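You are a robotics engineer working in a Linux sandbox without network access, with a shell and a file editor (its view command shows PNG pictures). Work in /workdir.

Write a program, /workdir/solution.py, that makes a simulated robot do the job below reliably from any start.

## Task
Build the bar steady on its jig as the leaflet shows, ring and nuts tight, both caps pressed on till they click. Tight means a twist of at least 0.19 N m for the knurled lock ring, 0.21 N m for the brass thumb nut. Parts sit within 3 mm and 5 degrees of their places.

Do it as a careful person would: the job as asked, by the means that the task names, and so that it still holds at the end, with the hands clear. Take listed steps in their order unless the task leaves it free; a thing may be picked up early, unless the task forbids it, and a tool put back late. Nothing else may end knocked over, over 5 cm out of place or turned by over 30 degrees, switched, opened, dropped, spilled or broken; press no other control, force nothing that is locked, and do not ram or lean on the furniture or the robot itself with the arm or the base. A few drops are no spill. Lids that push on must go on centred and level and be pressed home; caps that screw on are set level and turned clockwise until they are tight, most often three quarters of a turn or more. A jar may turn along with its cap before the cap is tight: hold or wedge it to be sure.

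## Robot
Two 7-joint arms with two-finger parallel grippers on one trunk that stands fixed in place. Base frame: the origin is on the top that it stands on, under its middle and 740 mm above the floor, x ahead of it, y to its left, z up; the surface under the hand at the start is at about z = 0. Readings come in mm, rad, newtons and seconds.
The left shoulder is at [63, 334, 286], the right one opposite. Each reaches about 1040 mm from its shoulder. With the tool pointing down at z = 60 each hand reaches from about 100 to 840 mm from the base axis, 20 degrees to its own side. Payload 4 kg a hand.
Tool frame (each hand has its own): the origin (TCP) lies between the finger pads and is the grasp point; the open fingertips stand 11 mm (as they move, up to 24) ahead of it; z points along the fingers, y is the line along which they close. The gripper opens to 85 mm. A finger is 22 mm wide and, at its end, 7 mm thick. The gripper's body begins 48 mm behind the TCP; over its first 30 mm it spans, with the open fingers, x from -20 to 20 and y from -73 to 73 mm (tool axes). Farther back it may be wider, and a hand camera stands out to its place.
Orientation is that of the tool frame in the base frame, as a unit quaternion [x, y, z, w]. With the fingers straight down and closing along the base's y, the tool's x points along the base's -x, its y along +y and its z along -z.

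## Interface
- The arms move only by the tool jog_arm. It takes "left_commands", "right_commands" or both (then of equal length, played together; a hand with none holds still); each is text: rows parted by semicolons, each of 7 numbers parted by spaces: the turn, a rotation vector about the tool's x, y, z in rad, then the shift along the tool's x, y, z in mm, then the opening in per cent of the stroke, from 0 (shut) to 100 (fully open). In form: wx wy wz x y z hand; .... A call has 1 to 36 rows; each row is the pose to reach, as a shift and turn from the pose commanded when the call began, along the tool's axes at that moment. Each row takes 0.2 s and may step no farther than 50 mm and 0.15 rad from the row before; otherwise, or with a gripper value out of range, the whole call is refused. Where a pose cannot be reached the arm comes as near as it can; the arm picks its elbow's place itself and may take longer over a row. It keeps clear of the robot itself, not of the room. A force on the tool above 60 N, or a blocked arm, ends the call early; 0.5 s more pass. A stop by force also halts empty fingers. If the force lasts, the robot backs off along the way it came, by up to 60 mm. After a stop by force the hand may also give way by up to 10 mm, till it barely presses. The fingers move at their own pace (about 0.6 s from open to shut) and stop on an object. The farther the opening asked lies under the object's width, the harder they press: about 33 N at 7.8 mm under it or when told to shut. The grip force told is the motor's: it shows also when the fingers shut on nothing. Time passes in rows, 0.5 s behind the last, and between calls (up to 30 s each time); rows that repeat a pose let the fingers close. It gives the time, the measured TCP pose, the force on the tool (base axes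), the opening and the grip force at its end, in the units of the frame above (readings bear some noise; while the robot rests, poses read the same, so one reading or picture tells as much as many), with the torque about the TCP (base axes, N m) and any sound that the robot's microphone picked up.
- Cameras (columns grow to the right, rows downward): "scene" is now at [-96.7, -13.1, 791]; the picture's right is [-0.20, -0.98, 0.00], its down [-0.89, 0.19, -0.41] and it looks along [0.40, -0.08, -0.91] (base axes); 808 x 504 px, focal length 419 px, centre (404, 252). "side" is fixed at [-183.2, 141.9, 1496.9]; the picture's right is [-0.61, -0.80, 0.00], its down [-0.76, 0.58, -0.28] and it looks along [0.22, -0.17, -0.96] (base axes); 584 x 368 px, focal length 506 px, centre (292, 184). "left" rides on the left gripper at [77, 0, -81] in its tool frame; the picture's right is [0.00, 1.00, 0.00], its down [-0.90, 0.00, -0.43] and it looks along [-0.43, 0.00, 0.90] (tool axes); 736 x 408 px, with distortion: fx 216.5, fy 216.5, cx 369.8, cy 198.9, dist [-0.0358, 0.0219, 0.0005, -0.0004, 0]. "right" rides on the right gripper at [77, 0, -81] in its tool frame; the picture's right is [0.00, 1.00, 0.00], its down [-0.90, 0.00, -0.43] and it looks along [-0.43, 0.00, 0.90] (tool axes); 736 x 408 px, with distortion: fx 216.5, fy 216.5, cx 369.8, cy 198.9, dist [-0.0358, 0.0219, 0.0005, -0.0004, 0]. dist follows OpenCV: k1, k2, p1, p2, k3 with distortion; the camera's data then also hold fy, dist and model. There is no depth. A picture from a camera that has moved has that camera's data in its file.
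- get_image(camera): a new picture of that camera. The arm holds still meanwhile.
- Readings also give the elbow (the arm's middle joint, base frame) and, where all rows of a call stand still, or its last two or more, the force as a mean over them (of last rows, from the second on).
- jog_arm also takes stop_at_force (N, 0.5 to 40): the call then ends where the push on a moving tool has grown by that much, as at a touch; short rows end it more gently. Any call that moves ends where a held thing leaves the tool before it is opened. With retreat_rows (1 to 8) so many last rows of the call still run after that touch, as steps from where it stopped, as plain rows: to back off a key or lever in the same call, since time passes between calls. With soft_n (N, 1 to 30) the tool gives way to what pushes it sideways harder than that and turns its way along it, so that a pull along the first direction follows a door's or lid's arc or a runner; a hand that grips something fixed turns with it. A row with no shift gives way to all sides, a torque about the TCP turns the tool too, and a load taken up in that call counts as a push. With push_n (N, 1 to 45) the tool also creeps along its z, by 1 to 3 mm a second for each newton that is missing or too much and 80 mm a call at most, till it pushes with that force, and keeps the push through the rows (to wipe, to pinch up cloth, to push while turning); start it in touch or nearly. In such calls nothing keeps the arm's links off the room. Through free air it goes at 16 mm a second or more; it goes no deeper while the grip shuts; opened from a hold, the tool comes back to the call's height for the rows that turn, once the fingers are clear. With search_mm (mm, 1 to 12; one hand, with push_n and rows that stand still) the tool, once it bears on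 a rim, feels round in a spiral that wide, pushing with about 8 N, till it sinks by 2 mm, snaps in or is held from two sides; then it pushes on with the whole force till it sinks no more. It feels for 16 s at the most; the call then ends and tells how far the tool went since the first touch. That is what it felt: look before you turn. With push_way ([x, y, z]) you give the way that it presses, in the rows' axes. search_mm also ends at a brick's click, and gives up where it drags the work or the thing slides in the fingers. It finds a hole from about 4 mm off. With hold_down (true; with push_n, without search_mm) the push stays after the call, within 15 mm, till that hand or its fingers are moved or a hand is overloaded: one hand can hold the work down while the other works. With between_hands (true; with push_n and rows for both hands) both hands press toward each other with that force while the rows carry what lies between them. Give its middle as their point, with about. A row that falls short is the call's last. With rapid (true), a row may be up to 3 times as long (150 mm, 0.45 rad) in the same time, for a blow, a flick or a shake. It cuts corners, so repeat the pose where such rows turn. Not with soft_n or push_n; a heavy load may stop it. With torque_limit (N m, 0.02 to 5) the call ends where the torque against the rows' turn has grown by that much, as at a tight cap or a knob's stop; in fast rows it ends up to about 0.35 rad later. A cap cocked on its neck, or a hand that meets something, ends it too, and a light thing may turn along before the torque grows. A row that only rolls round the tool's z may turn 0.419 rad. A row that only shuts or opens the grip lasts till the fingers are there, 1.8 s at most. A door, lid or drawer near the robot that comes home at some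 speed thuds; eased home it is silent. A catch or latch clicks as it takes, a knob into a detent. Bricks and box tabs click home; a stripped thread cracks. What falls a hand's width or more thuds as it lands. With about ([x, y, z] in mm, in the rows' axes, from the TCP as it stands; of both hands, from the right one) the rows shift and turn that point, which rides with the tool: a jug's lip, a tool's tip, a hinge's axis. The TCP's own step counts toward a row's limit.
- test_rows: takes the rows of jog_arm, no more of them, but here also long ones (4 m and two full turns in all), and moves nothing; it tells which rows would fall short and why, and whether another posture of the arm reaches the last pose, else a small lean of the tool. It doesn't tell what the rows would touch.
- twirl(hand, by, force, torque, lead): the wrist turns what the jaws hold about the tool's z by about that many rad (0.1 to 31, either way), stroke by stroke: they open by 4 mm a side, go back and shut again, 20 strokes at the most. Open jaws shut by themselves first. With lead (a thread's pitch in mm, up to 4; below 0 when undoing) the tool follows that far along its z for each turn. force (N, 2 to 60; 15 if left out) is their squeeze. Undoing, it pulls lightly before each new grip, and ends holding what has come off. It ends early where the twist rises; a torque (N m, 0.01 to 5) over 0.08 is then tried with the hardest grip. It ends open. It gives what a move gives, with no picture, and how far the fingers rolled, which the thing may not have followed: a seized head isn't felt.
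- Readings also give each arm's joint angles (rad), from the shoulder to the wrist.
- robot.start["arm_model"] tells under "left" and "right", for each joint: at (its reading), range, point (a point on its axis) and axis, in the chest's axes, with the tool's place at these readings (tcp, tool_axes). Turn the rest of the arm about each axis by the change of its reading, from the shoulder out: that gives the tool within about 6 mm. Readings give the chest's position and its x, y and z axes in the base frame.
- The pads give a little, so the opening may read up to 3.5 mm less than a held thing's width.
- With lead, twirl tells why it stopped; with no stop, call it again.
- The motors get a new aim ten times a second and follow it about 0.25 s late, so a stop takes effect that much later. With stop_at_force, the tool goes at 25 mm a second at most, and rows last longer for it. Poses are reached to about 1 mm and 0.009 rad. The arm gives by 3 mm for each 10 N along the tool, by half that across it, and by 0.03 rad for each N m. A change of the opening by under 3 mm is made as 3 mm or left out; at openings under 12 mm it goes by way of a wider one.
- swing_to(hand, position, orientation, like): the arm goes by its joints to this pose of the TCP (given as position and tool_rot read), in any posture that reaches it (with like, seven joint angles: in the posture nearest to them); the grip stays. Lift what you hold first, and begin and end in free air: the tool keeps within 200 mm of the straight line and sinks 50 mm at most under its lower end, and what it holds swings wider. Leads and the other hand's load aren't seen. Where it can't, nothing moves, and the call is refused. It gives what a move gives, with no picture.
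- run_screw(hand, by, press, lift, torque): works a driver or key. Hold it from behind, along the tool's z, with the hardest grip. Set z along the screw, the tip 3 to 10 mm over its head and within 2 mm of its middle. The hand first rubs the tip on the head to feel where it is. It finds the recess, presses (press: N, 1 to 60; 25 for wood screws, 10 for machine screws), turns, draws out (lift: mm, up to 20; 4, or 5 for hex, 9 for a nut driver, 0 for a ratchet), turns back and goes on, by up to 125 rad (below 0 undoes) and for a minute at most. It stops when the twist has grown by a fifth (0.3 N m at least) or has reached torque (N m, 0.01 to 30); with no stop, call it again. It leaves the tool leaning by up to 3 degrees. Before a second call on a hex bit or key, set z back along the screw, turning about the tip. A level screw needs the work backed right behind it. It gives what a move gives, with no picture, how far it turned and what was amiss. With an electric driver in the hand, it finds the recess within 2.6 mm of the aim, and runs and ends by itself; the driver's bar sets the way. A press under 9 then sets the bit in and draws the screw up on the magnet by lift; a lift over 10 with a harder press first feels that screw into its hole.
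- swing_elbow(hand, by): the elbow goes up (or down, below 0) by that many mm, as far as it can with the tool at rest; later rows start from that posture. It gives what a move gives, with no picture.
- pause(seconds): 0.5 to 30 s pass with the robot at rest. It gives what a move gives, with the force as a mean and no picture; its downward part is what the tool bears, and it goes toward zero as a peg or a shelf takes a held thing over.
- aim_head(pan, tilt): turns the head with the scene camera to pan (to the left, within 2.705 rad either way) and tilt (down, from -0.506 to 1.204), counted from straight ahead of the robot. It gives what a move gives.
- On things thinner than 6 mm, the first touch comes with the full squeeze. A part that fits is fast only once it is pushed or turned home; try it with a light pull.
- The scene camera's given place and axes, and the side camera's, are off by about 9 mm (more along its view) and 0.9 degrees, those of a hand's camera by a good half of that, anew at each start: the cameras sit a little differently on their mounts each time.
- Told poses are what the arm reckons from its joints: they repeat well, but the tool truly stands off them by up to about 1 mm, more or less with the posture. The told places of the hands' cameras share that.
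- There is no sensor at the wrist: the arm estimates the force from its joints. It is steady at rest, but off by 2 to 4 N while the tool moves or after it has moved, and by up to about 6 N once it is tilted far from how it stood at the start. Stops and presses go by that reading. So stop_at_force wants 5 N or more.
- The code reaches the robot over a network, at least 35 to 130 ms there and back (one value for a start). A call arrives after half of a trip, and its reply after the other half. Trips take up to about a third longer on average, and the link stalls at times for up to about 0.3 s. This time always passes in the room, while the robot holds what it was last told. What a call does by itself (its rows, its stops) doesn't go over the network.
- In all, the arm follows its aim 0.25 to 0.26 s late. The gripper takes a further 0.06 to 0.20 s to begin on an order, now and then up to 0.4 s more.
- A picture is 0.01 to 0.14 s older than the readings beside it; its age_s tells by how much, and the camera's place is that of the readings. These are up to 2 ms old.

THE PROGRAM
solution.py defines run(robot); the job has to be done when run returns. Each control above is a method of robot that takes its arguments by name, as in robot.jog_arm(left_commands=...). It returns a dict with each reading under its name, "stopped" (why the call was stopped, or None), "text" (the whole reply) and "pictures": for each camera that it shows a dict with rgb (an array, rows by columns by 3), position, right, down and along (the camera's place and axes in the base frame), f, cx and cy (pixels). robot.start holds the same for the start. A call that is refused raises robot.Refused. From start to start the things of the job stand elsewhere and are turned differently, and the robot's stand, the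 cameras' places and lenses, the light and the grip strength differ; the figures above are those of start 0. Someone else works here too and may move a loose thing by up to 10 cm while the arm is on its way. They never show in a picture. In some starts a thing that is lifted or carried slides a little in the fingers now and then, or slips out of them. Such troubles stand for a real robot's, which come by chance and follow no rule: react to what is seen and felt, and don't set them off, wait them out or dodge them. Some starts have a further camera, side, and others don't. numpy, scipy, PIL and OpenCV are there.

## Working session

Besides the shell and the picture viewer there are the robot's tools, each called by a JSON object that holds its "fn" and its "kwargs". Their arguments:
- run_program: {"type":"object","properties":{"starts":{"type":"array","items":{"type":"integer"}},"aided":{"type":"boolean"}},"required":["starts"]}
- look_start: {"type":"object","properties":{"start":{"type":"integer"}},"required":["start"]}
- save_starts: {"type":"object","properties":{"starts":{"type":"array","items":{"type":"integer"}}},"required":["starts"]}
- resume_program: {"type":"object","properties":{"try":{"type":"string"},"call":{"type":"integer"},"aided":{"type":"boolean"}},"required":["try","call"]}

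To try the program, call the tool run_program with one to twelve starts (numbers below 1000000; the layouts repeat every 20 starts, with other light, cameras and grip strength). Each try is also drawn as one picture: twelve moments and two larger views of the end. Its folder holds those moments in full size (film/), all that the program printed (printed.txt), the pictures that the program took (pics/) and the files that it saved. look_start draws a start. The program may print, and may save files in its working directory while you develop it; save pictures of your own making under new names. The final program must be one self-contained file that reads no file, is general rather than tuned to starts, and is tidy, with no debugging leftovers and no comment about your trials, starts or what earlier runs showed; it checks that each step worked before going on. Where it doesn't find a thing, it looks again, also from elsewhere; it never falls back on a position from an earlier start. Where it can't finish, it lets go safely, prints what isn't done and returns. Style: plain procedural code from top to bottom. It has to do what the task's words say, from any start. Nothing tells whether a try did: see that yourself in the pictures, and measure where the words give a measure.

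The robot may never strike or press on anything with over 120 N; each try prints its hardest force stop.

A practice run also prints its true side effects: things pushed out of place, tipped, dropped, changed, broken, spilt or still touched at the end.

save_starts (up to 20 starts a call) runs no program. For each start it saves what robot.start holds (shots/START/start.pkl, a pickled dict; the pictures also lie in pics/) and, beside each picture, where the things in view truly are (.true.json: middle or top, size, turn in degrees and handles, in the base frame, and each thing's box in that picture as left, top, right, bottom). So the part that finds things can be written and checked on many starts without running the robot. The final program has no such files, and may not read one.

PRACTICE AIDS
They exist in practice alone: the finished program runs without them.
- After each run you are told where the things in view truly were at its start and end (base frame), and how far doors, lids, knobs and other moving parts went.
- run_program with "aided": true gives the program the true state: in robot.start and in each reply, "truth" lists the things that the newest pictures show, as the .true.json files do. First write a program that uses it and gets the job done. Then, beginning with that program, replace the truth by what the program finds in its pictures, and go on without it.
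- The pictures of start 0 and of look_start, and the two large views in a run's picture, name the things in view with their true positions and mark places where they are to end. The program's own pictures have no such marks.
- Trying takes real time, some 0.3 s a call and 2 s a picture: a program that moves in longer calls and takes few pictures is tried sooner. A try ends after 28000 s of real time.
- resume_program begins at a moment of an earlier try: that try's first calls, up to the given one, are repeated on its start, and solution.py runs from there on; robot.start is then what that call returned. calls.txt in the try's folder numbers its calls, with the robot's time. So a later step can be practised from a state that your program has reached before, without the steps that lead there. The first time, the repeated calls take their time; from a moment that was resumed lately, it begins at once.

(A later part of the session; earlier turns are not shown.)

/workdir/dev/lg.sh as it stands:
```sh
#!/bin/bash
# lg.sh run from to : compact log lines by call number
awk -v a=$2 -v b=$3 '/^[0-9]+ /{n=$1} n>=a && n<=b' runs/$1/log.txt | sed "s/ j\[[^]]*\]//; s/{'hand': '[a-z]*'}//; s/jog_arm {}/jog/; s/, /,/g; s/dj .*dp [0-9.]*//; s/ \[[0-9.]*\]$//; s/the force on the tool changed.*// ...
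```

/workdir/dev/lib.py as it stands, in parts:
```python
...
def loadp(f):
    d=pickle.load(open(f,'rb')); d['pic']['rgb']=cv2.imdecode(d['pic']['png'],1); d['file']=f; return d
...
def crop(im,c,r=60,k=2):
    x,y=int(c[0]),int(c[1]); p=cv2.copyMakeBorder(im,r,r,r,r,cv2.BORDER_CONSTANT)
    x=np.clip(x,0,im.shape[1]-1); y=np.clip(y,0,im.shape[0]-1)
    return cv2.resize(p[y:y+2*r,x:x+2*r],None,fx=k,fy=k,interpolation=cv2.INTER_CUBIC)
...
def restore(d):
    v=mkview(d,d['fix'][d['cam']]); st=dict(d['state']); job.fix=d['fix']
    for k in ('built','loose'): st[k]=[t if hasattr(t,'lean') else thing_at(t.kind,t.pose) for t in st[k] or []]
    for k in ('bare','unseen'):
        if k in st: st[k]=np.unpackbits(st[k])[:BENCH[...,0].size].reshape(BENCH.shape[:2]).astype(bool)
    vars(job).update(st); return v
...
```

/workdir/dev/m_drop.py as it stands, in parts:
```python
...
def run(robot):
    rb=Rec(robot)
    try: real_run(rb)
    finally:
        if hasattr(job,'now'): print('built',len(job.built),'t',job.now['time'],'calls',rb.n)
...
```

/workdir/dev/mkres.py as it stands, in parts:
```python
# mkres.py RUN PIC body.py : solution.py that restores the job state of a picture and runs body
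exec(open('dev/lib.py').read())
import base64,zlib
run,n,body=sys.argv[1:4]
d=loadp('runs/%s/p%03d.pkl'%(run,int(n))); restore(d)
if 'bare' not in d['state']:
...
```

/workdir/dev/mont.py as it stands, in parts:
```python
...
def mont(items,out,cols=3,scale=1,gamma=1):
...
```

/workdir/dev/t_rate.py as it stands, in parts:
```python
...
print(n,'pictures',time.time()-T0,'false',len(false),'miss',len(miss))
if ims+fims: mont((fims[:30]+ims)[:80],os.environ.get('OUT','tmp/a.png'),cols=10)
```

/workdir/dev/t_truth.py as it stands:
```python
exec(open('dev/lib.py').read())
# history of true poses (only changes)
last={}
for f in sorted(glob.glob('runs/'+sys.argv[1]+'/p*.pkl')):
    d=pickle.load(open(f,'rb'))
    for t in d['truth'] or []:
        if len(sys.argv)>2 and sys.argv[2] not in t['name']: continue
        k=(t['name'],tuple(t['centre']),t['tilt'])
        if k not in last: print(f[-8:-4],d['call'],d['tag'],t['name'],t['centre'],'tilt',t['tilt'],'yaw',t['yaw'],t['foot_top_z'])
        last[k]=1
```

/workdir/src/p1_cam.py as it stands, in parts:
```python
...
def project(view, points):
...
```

```bash
cd /workdir; for n in 23 29 31 25; do echo "=== $n"; python3 dev/t_truth.py 024_start$n yellow | cut -c1-150; done
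```

```text
=== 23
p000 0 start yellow dust cap [148.0, -243.0, 10.0] tilt 0 yaw 0.0 [0.0, 20.0]
p080 463 pick_up  yellow cap yellow dust cap [148.0, -244.0, 10.0] tilt 0 yaw 0.0 [0.0, 20.0]
p081 469 look_round yellow cap  yellow dust cap [235.0, -190.0, 26.0] tilt 90 yaw 3.0 [11.0, 40.0]
p085 493 examine yellow cap   yellow dust cap [337.0, 213.0, 13.0] tilt 90 yaw 61.0 [0.0, 26.0]
p088 513 look_round yellow cap  yellow dust cap [339.0, 212.0, 13.0] tilt 90 yaw 59.0 [0.0, 26.0]
p091 535 measure left yellow dust cap [312.0, -103.0, 112.0] tilt 90 yaw 30.0 [98.0, 125.0]
p092 543 measure left yellow dust cap [311.0, -105.0, 113.0] tilt 90 yaw 30.0 [99.0, 126.0]
p093 556 come_close  yellow cap yellow dust cap [412.0, 115.0, 14.0] tilt 90 yaw 60.0 [0.0, 27.0]
p094 566 pick_up  yellow cap yellow dust cap [412.0, 115.0, 13.0] tilt 90 yaw 62.0 [0.0, 27.0]
p095 570 measure left yellow dust cap [312.0, -103.0, 113.0] tilt 89 yaw 29.0 [99.0, 126.0]
p096 577 measure left yellow dust cap [311.0, -104.0, 122.0] tilt 90 yaw 29.0 [109.0, 136.0]
p097 597 come_close  yellow cap yellow dust cap [508.0, 138.0, 14.0] tilt 90 yaw 62.0 [0.0, 27.0]
p101 620 examine yellow cap   yellow dust cap [337.0, 190.0, 13.0] tilt 90 yaw 60.0 [0.0, 26.0]
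p104 647 come_close  yellow cap yellow dust cap [344.0, 196.0, 14.0] tilt 90 yaw 62.0 [-4.0, 31.0]
p105 657 pick_up  yellow cap yellow dust cap [343.0, 196.0, 14.0] tilt 90 yaw 60.0 [-4.0, 32.0]
p106 661 measure left yellow dust cap [312.0, -104.0, 112.0] tilt 89 yaw 30.0 [94.0, 130.0]
p107 668 measure left yellow dust cap [312.0, -103.0, 124.0] tilt 90 yaw 30.0 [106.0, 142.0]
=== 29
p000 0 start yellow dust cap [188.0, -469.0, 10.0] tilt 0 yaw -127.0 [0.0, 20.0]
p094 522 pick_up  yellow cap yellow dust cap [235.0, -417.0, 10.0] tilt 0 yaw -126.0 [0.0, 20.0]
p096 548 come_close  yellow cap yellow dust cap [412.0, 15.0, 10.0] tilt 0 yaw -51.0 [0.0, 20.0]
p097 555 pick_up  yellow cap yellow dust cap [413.0, 15.0, 10.0] tilt 0 yaw -51.0 [0.0, 20.0]
p098 561 look_round yellow cap  yellow dust cap [303.0, 195.0, 10.0] tilt 180 yaw 116.0 [0.0, 20.0]
p100 590 examine yellow cap   yellow dust cap [369.0, 107.0, 14.0] tilt 90 yaw 0.0 [-5.0, 32.0]
p103 614 examine yellow cap   yellow dust cap [362.0, 108.0, 14.0] tilt 90 yaw 0.0 [-5.0, 32.0]
p106 639 examine yellow cap   yellow dust cap [364.0, 108.0, 13.0] tilt 90 yaw 1.0 [-6.0, 32.0]
p109 664 examine yellow cap   yellow dust cap [364.0, 109.0, 13.0] tilt 90 yaw 0.0 [-6.0, 32.0]
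p112 688 examine yellow cap   yellow dust cap [360.0, 109.0, 14.0] tilt 90 yaw 1.0 [-5.0, 32.0]
p118 737 examine yellow cap   yellow dust cap [364.0, 109.0, 14.0] tilt 90 yaw -2.0 [-3.0, 31.0]
p121 762 examine yellow cap   yellow dust cap [371.0, 110.0, 14.0] tilt 90 yaw 0.0 [-5.0, 32.0]
p124 788 examine yellow cap   yellow dust cap [360.0, 111.0, 14.0] tilt 90 yaw 1.0 [-2.0, 29.0]
p127 813 examine yellow cap   yellow dust cap [356.0, 109.0, 14.0] tilt 90 yaw 0.0 [-3.0, 31.0]
p130 838 examine yellow cap   yellow dust cap [363.0, 110.0, 14.0] tilt 90 yaw 0.0 [-4.0, 32.0]
p133 862 examine yellow cap   yellow dust cap [367.0, 109.0, 14.0] tilt 90 yaw 0.0 [-4.0, 31.0]
=== 31
p000 0 start yellow dust cap [304.0, -727.0, 10.0] tilt 0 yaw 99.0 [0.0, 20.0]
p087 477 pick_up  yellow cap yellow dust cap [250.0, -764.0, 10.0] tilt 0 yaw 98.0 [0.0, 20.0]
p094 503 look_round yellow cap  yellow dust cap [479.0, -234.0, 13.0] tilt 60 yaw 93.0 [-7.0, 32.0]
p098 537 come_close  yellow cap yellow dust cap [389.0, 37.0, 13.0] tilt 59 yaw 157.0 [-6.0, 31.0]
p099 547 pick_up  yellow cap yellow dust cap [388.0, 34.0, 13.0] tilt 63 yaw 150.0 [-7.0, 34.0]
p100 551 measure right yellow dust cap [311.0, -208.0, 112.0] tilt 63 yaw 133.0 [92.0, 133.0]
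p101 559 measure right yellow dust cap [311.0, -207.0, 111.0] tilt 63 yaw 133.0 [91.0, 132.0]
p102 574 come_close  yellow cap yellow dust cap [514.0, 4.0, 13.0] tilt 60 yaw 134.0 [-7.0, 32.0]
p103 584 pick_up  yellow cap yellow dust cap [512.0, 3.0, 13.0] tilt 62 yaw 140.0 [-8.0, 35.0]
p104 589 measure right yellow dust cap [309.0, -206.0, 113.0] tilt 62 yaw 124.0 [91.0, 134.0]
p105 597 measure right yellow dust cap [311.0, -206.0, 114.0] tilt 62 yaw 126.0 [92.0, 135.0]
p106 617 come_close  yellow cap yellow dust cap [321.0, 105.0, 13.0] tilt 60 yaw -172.0 [-7.0, 33.0]
p110 650 come_close  yellow cap yellow dust cap [411.0, 62.0, 10.0] tilt 0 yaw 160.0 [0.0, 20.0]
p111 660 pick_up  yellow cap yellow dust cap [410.0, 61.0, 10.0] tilt 0 yaw 161.0 [0.0, 20.0]
p112 664 measure left yellow dust cap [311.0, -205.0, 109.0] tilt 0 yaw 131.0 [99.0, 119.0]
p113 671 check yellow cap left yellow dust cap [312.0, -205.0, 84.0] tilt 0 yaw 131.0 [74.0, 94.0]
=== 25
p000 0 start yellow dust cap [422.0, -578.0, 10.0] tilt 0 yaw -173.0 [0.0, 20.0]
p079 467 pick_up  yellow cap yellow dust cap [421.0, -579.0, 10.0] tilt 1 yaw -173.0 [0.0, 20.0]
p080 473 look_round yellow cap  yellow dust cap [380.0, -382.0, 10.0] tilt 180 yaw -150.0 [0.0, 20.0]
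p082 505 examine yellow cap   yellow dust cap [391.0, 89.0, 14.0] tilt 90 yaw -60.0 [-2.0, 29.0]
p085 526 look_round yellow cap  yellow dust cap [398.0, 73.0, 14.0] tilt 90 yaw -61.0 [-4.0, 31.0]
p089 560 come_close  yellow cap yellow dust cap [335.0, 166.0, 14.0] tilt 90 yaw -60.0 [-2.0, 29.0]
p090 574 look_round yellow cap  yellow dust cap [304.0, 154.0, 10.0] tilt 180 yaw 16.0 [0.0, 20.0]
p092 603 examine yellow cap   yellow dust cap [382.0, 90.0, 14.0] tilt 90 yaw 99.0 [-5.0, 32.0]
p095 635 come_close  yellow cap yellow dust cap [435.0, 88.0, 10.0] tilt 0 yaw -157.0 [0.0, 20.0]
p096 645 pick_up  yellow cap yellow dust cap [435.0, 87.0, 10.0] tilt 0 yaw -160.0 [0.0, 20.0]
p097 649 measure right yellow dust cap [312.0, -205.0, 109.0] tilt 0 yaw 171.0 [99.0, 119.0]
p098 655 check yellow cap right yellow dust cap [312.0, -205.0, 84.0] tilt 0 yaw 171.0 [74.0, 94.0]
```

```bash
cd /workdir; cat > dev/t_zoom.py <<'E'
# t_zoom.py RUN name n n n : crops round the true place of a thing
exec(open('dev/lib.py').read())
ims=[]
for a in sys.argv[2:]:
    if ':' in a: run,a=a.split(':')
    d=loadp('runs/%s/p%03d.pkl'%(run,int(a))); v=restore(d)
    ts=[t for t in d['truth'] if sys.argv[1] in t['name']]
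    if not ts: continue
    t=min(ts,key=lambda t:np.linalg.norm(np.array(t['centre'])-v.place))
    c=project(v,np.array(t['centre'],float)); R=int(os.environ.get('R',36))
    im=crop(d['pic']['rgb'],c,R,int(240/(2*R))+1); cv2.putText(im,'%s %s t%s y%s'%(run[-2:],a,t['tilt'],t['yaw']),(2,12),0,0.45,(255,255,255)); ims.append(im)
mont(ims,'tmp/a.png',cols=int(os.environ.get('C',6)))
E
python3 dev/t_zoom.py yellow 024_start23:82 83 84 85 86 87 88 93 101 102 103 104 024_start29:100 101 102 024_start31:94 95 96 98 102 106 024_start25:82 83 84
```

```text
(no output)
```

View /workdir/tmp/a.png

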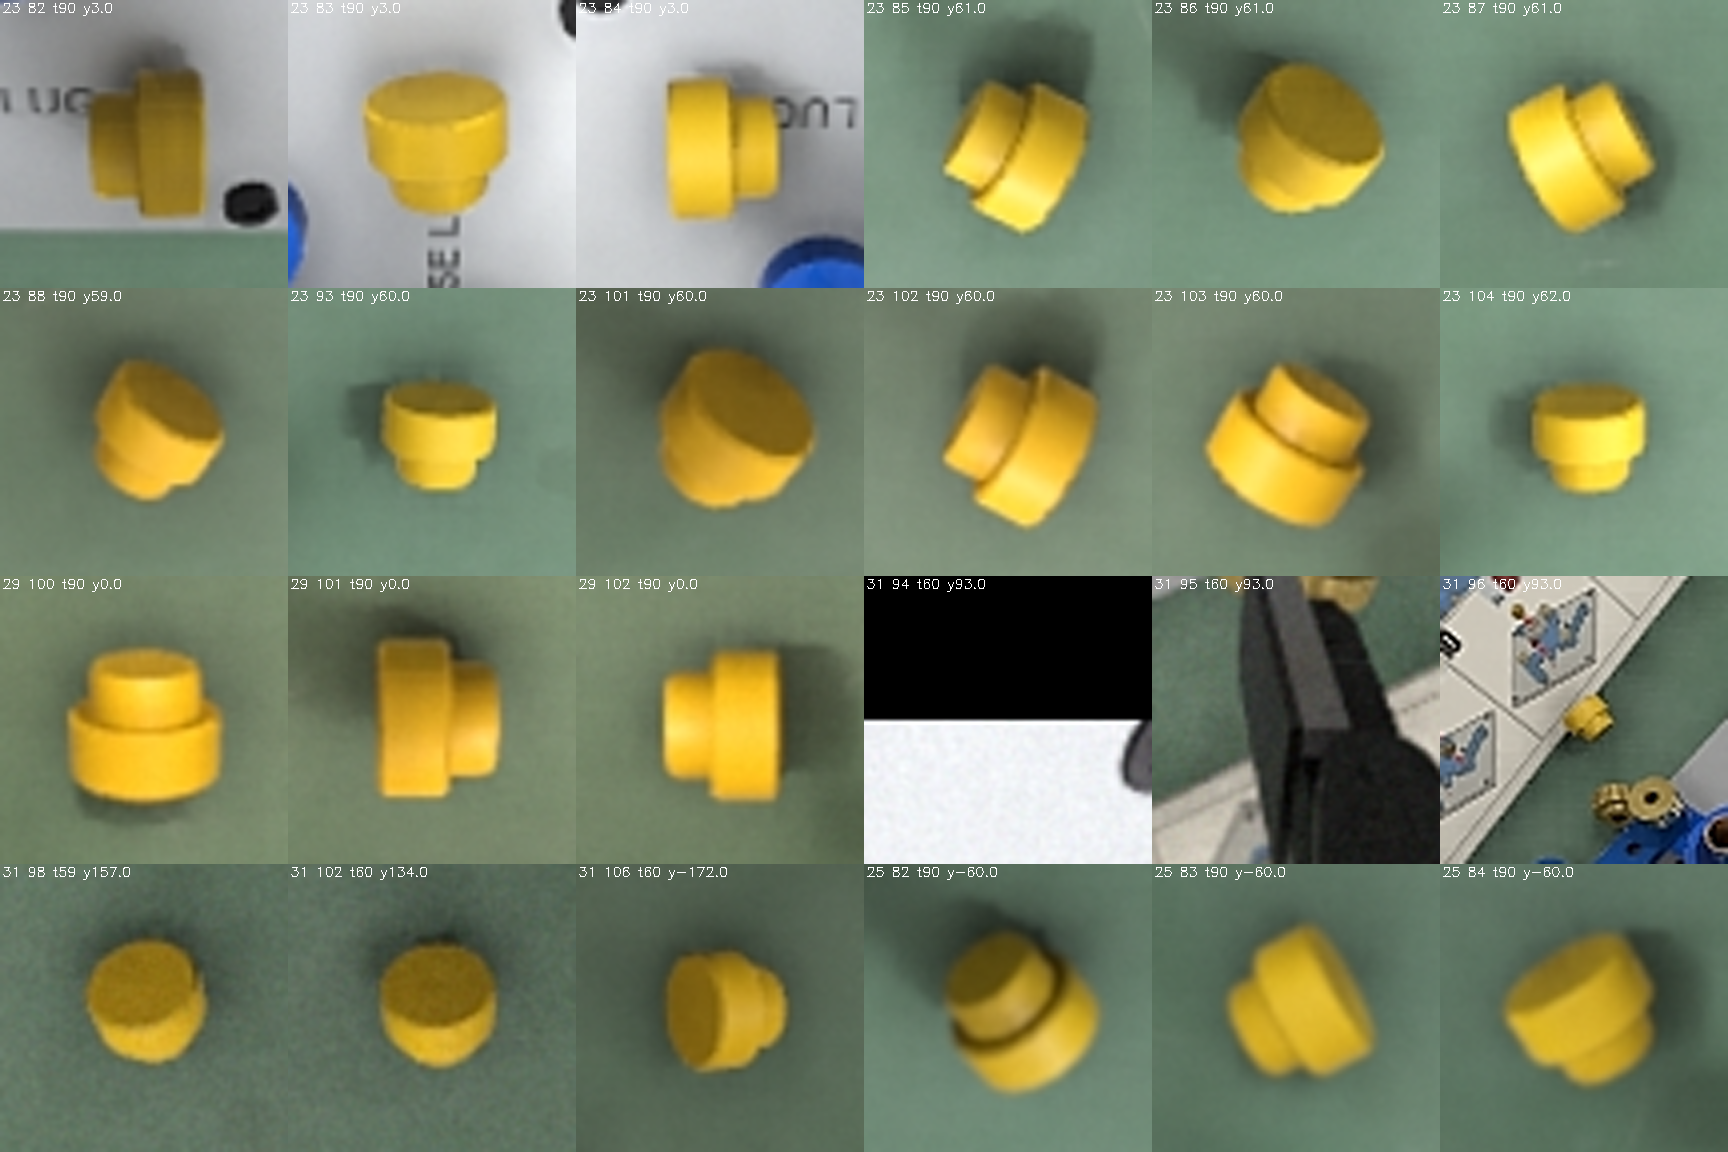

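```bash
cd /workdir; for n in 0 4 6 10 11 12 13 18; do echo "=== $n"; cat runs/022_start$n/printed.txt | cut -c1-150 | head -20; done; for n in 29; do dev/lg.sh 024_start29 590 606 170; done
```

```text
=== 0
built 14 t 1508.7 calls 932
=== 4
built 14 t 1672.2 calls 989
=== 6
there is no room to take the bearing from this side; trying again
built 14 t 1507.5 calls 910
=== 10
the fingers did not close on the middle of the bearing; trying again
the nut does not get tight; trying again
the nut does not get tight; trying again
the nut does not get tight; trying again
built 14 t 3180.4 calls 1915
=== 11
the left arm was stopped on its way: stopped (left hand): the held thing left the tool; the commanded pose is now the measured one; trying again
built 14 t 1516.2 calls 949
=== 12
the bearing slipped out of the fingers; trying again
the right arm was stopped on its way: stopped (right hand): the held thing left the tool; the commanded pose is now the measured one; trying again
the spacer sticks in the housing's mouth; trying again
the fingers did not close on the middle of the spacer; trying again
the fingers did not close on the middle of the spacer; trying again
the fingers did not close on the middle of the spacer; trying again
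the fingers did not close on the middle of the spacer; trying again
the spacer slipped out of the fingers; trying again
the fingers did not close on the middle of the spacer; trying again
the fingers did not close on the middle of the spacer; trying again
the fingers did not close on the middle of the spacer; trying again
the fingers did not close on the middle of the spacer; trying again
the fingers did not close on the middle of the spacer; trying again
Stopped: the fingers did not close on the middle of the spacer. Not done: spacer, bearing, lock ring, link, link, link, nut, nut, nut, red cap, yellow
built 3 t 802.6 calls 400
=== 13
no sleeve is to be seen; trying again
the left arm was stopped on its way: stopped (left hand): the held thing left the tool; the commanded pose is now the measured one; trying again
the link slipped out of the fingers; trying again
built 14 t 1837.5 calls 1052
=== 18
the fingers did not close on the middle of the spacer; trying again
the lock ring slipped out of the fingers; trying again
the left arm was stopped on its way: stopped (left hand): the held thing left the tool; the commanded pose is now the measured one; trying again
the fingers did not close on the middle of the yellow cap; trying again
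the yellow cap is not where it was seen; trying again
the yellow cap is not where it was seen; trying again
the yellow cap lies upside down; trying again
the right arm was stopped on its way: stopped (right hand): the held thing left the tool; the commanded pose is now the measured one; trying again
built 14 t 1904.5 calls 1114
590 get_image {'camera': 'right'} p100 examine yellow cap  
591 swing_to  r t1178.5 [373.5,111.4,91.9] F[-0.4,2.4,1.8] M[-0.42,-0.12,0.16] w48.4 g0 
592 get_image {'camera': 'right'} p101 examine yellow cap  
593 swing_to  r t1187.7 [383.0,111.8,90.4] F[-0.3,-0.1,1.2] M[0.11,-0.04,0.02] w48.4 g0 
594 get_image {'camera': 'right'} p102 examine yellow cap  
## examine yellow cap near=[364.6  111.59  13.48] pose=[369.56  96.72  14.02  90.55] lean=92.28 merit=0.9
>> pick_up  yellow cap left h271 t0 c0.2 s
>> come_close  yellow cap left h271 t0 c0.2 s
595 swing_to  r t1192.1 [337.9,-373.2,352.4] F[1.1,0.7,0.8] M[-0.13,0.16,-0.01] w48.4 g0 
596 swing_to  r t1197.7 [-120.0,-641.4,399.4] F[0.8,-1.6,2.6] M[0.28,0.02,0.05] w48.4 g0 
597 swing_to  l t1202.3 [486.3,490.0,349.9] F[-0.4,-0.1,0.0] M[-0.13,0.05,-0.21] w48.4 g0 
598 swing_to  l t1205.5 [369.1,110.4,340.5] F[1.4,-0.1,0.1] M[0.0,0.37,-0.19] w48.4 g0 
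599 swing_to  l t1208.4 [368.8,110.4,120.3] F[-0.5,-0.7,0.5] M[0.2,0.06,-0.06] w48.4 g0 
600 jog l t1209.2 [369.2,110.3,120.7] F[-0.4,-0.7,0.5] M[0.21,0.08,-0.06] w48.4 g0
601 test_rows {} every row is in reach
602 jog l t1210.2 [369.5,110.8,104.9] F[0.4,-0.1,0.2] M[0.12,0.09,-0.04] w48.4 g0
603 jog_arm {'stop_at_force': 7} l t1213.7 [369.8,110.9,36.1] F[0.1,-0.4,0.6] M[0.17,0.19,-0.05] w48.4 g0
604 jog_arm {'stop_at_force': 7} l t1214.7 [369.1,110.9,30.2] F[-0.2,-0.5,0.0] M[0.1,0.15,-0.03] w48.4 g0
605 jog l t1215.9 [368.8,110.9,30.0] F[-0.1,-0.6,0.1] M[0.11,0.17,-0.03] w26.5 g21
606 jog l t1217.0 [369.2,111.2,86.4] F[1.4,-1.3,-0.5] M[0.03,0.37,-0.07] w26.5 g21
>> set_down  
```

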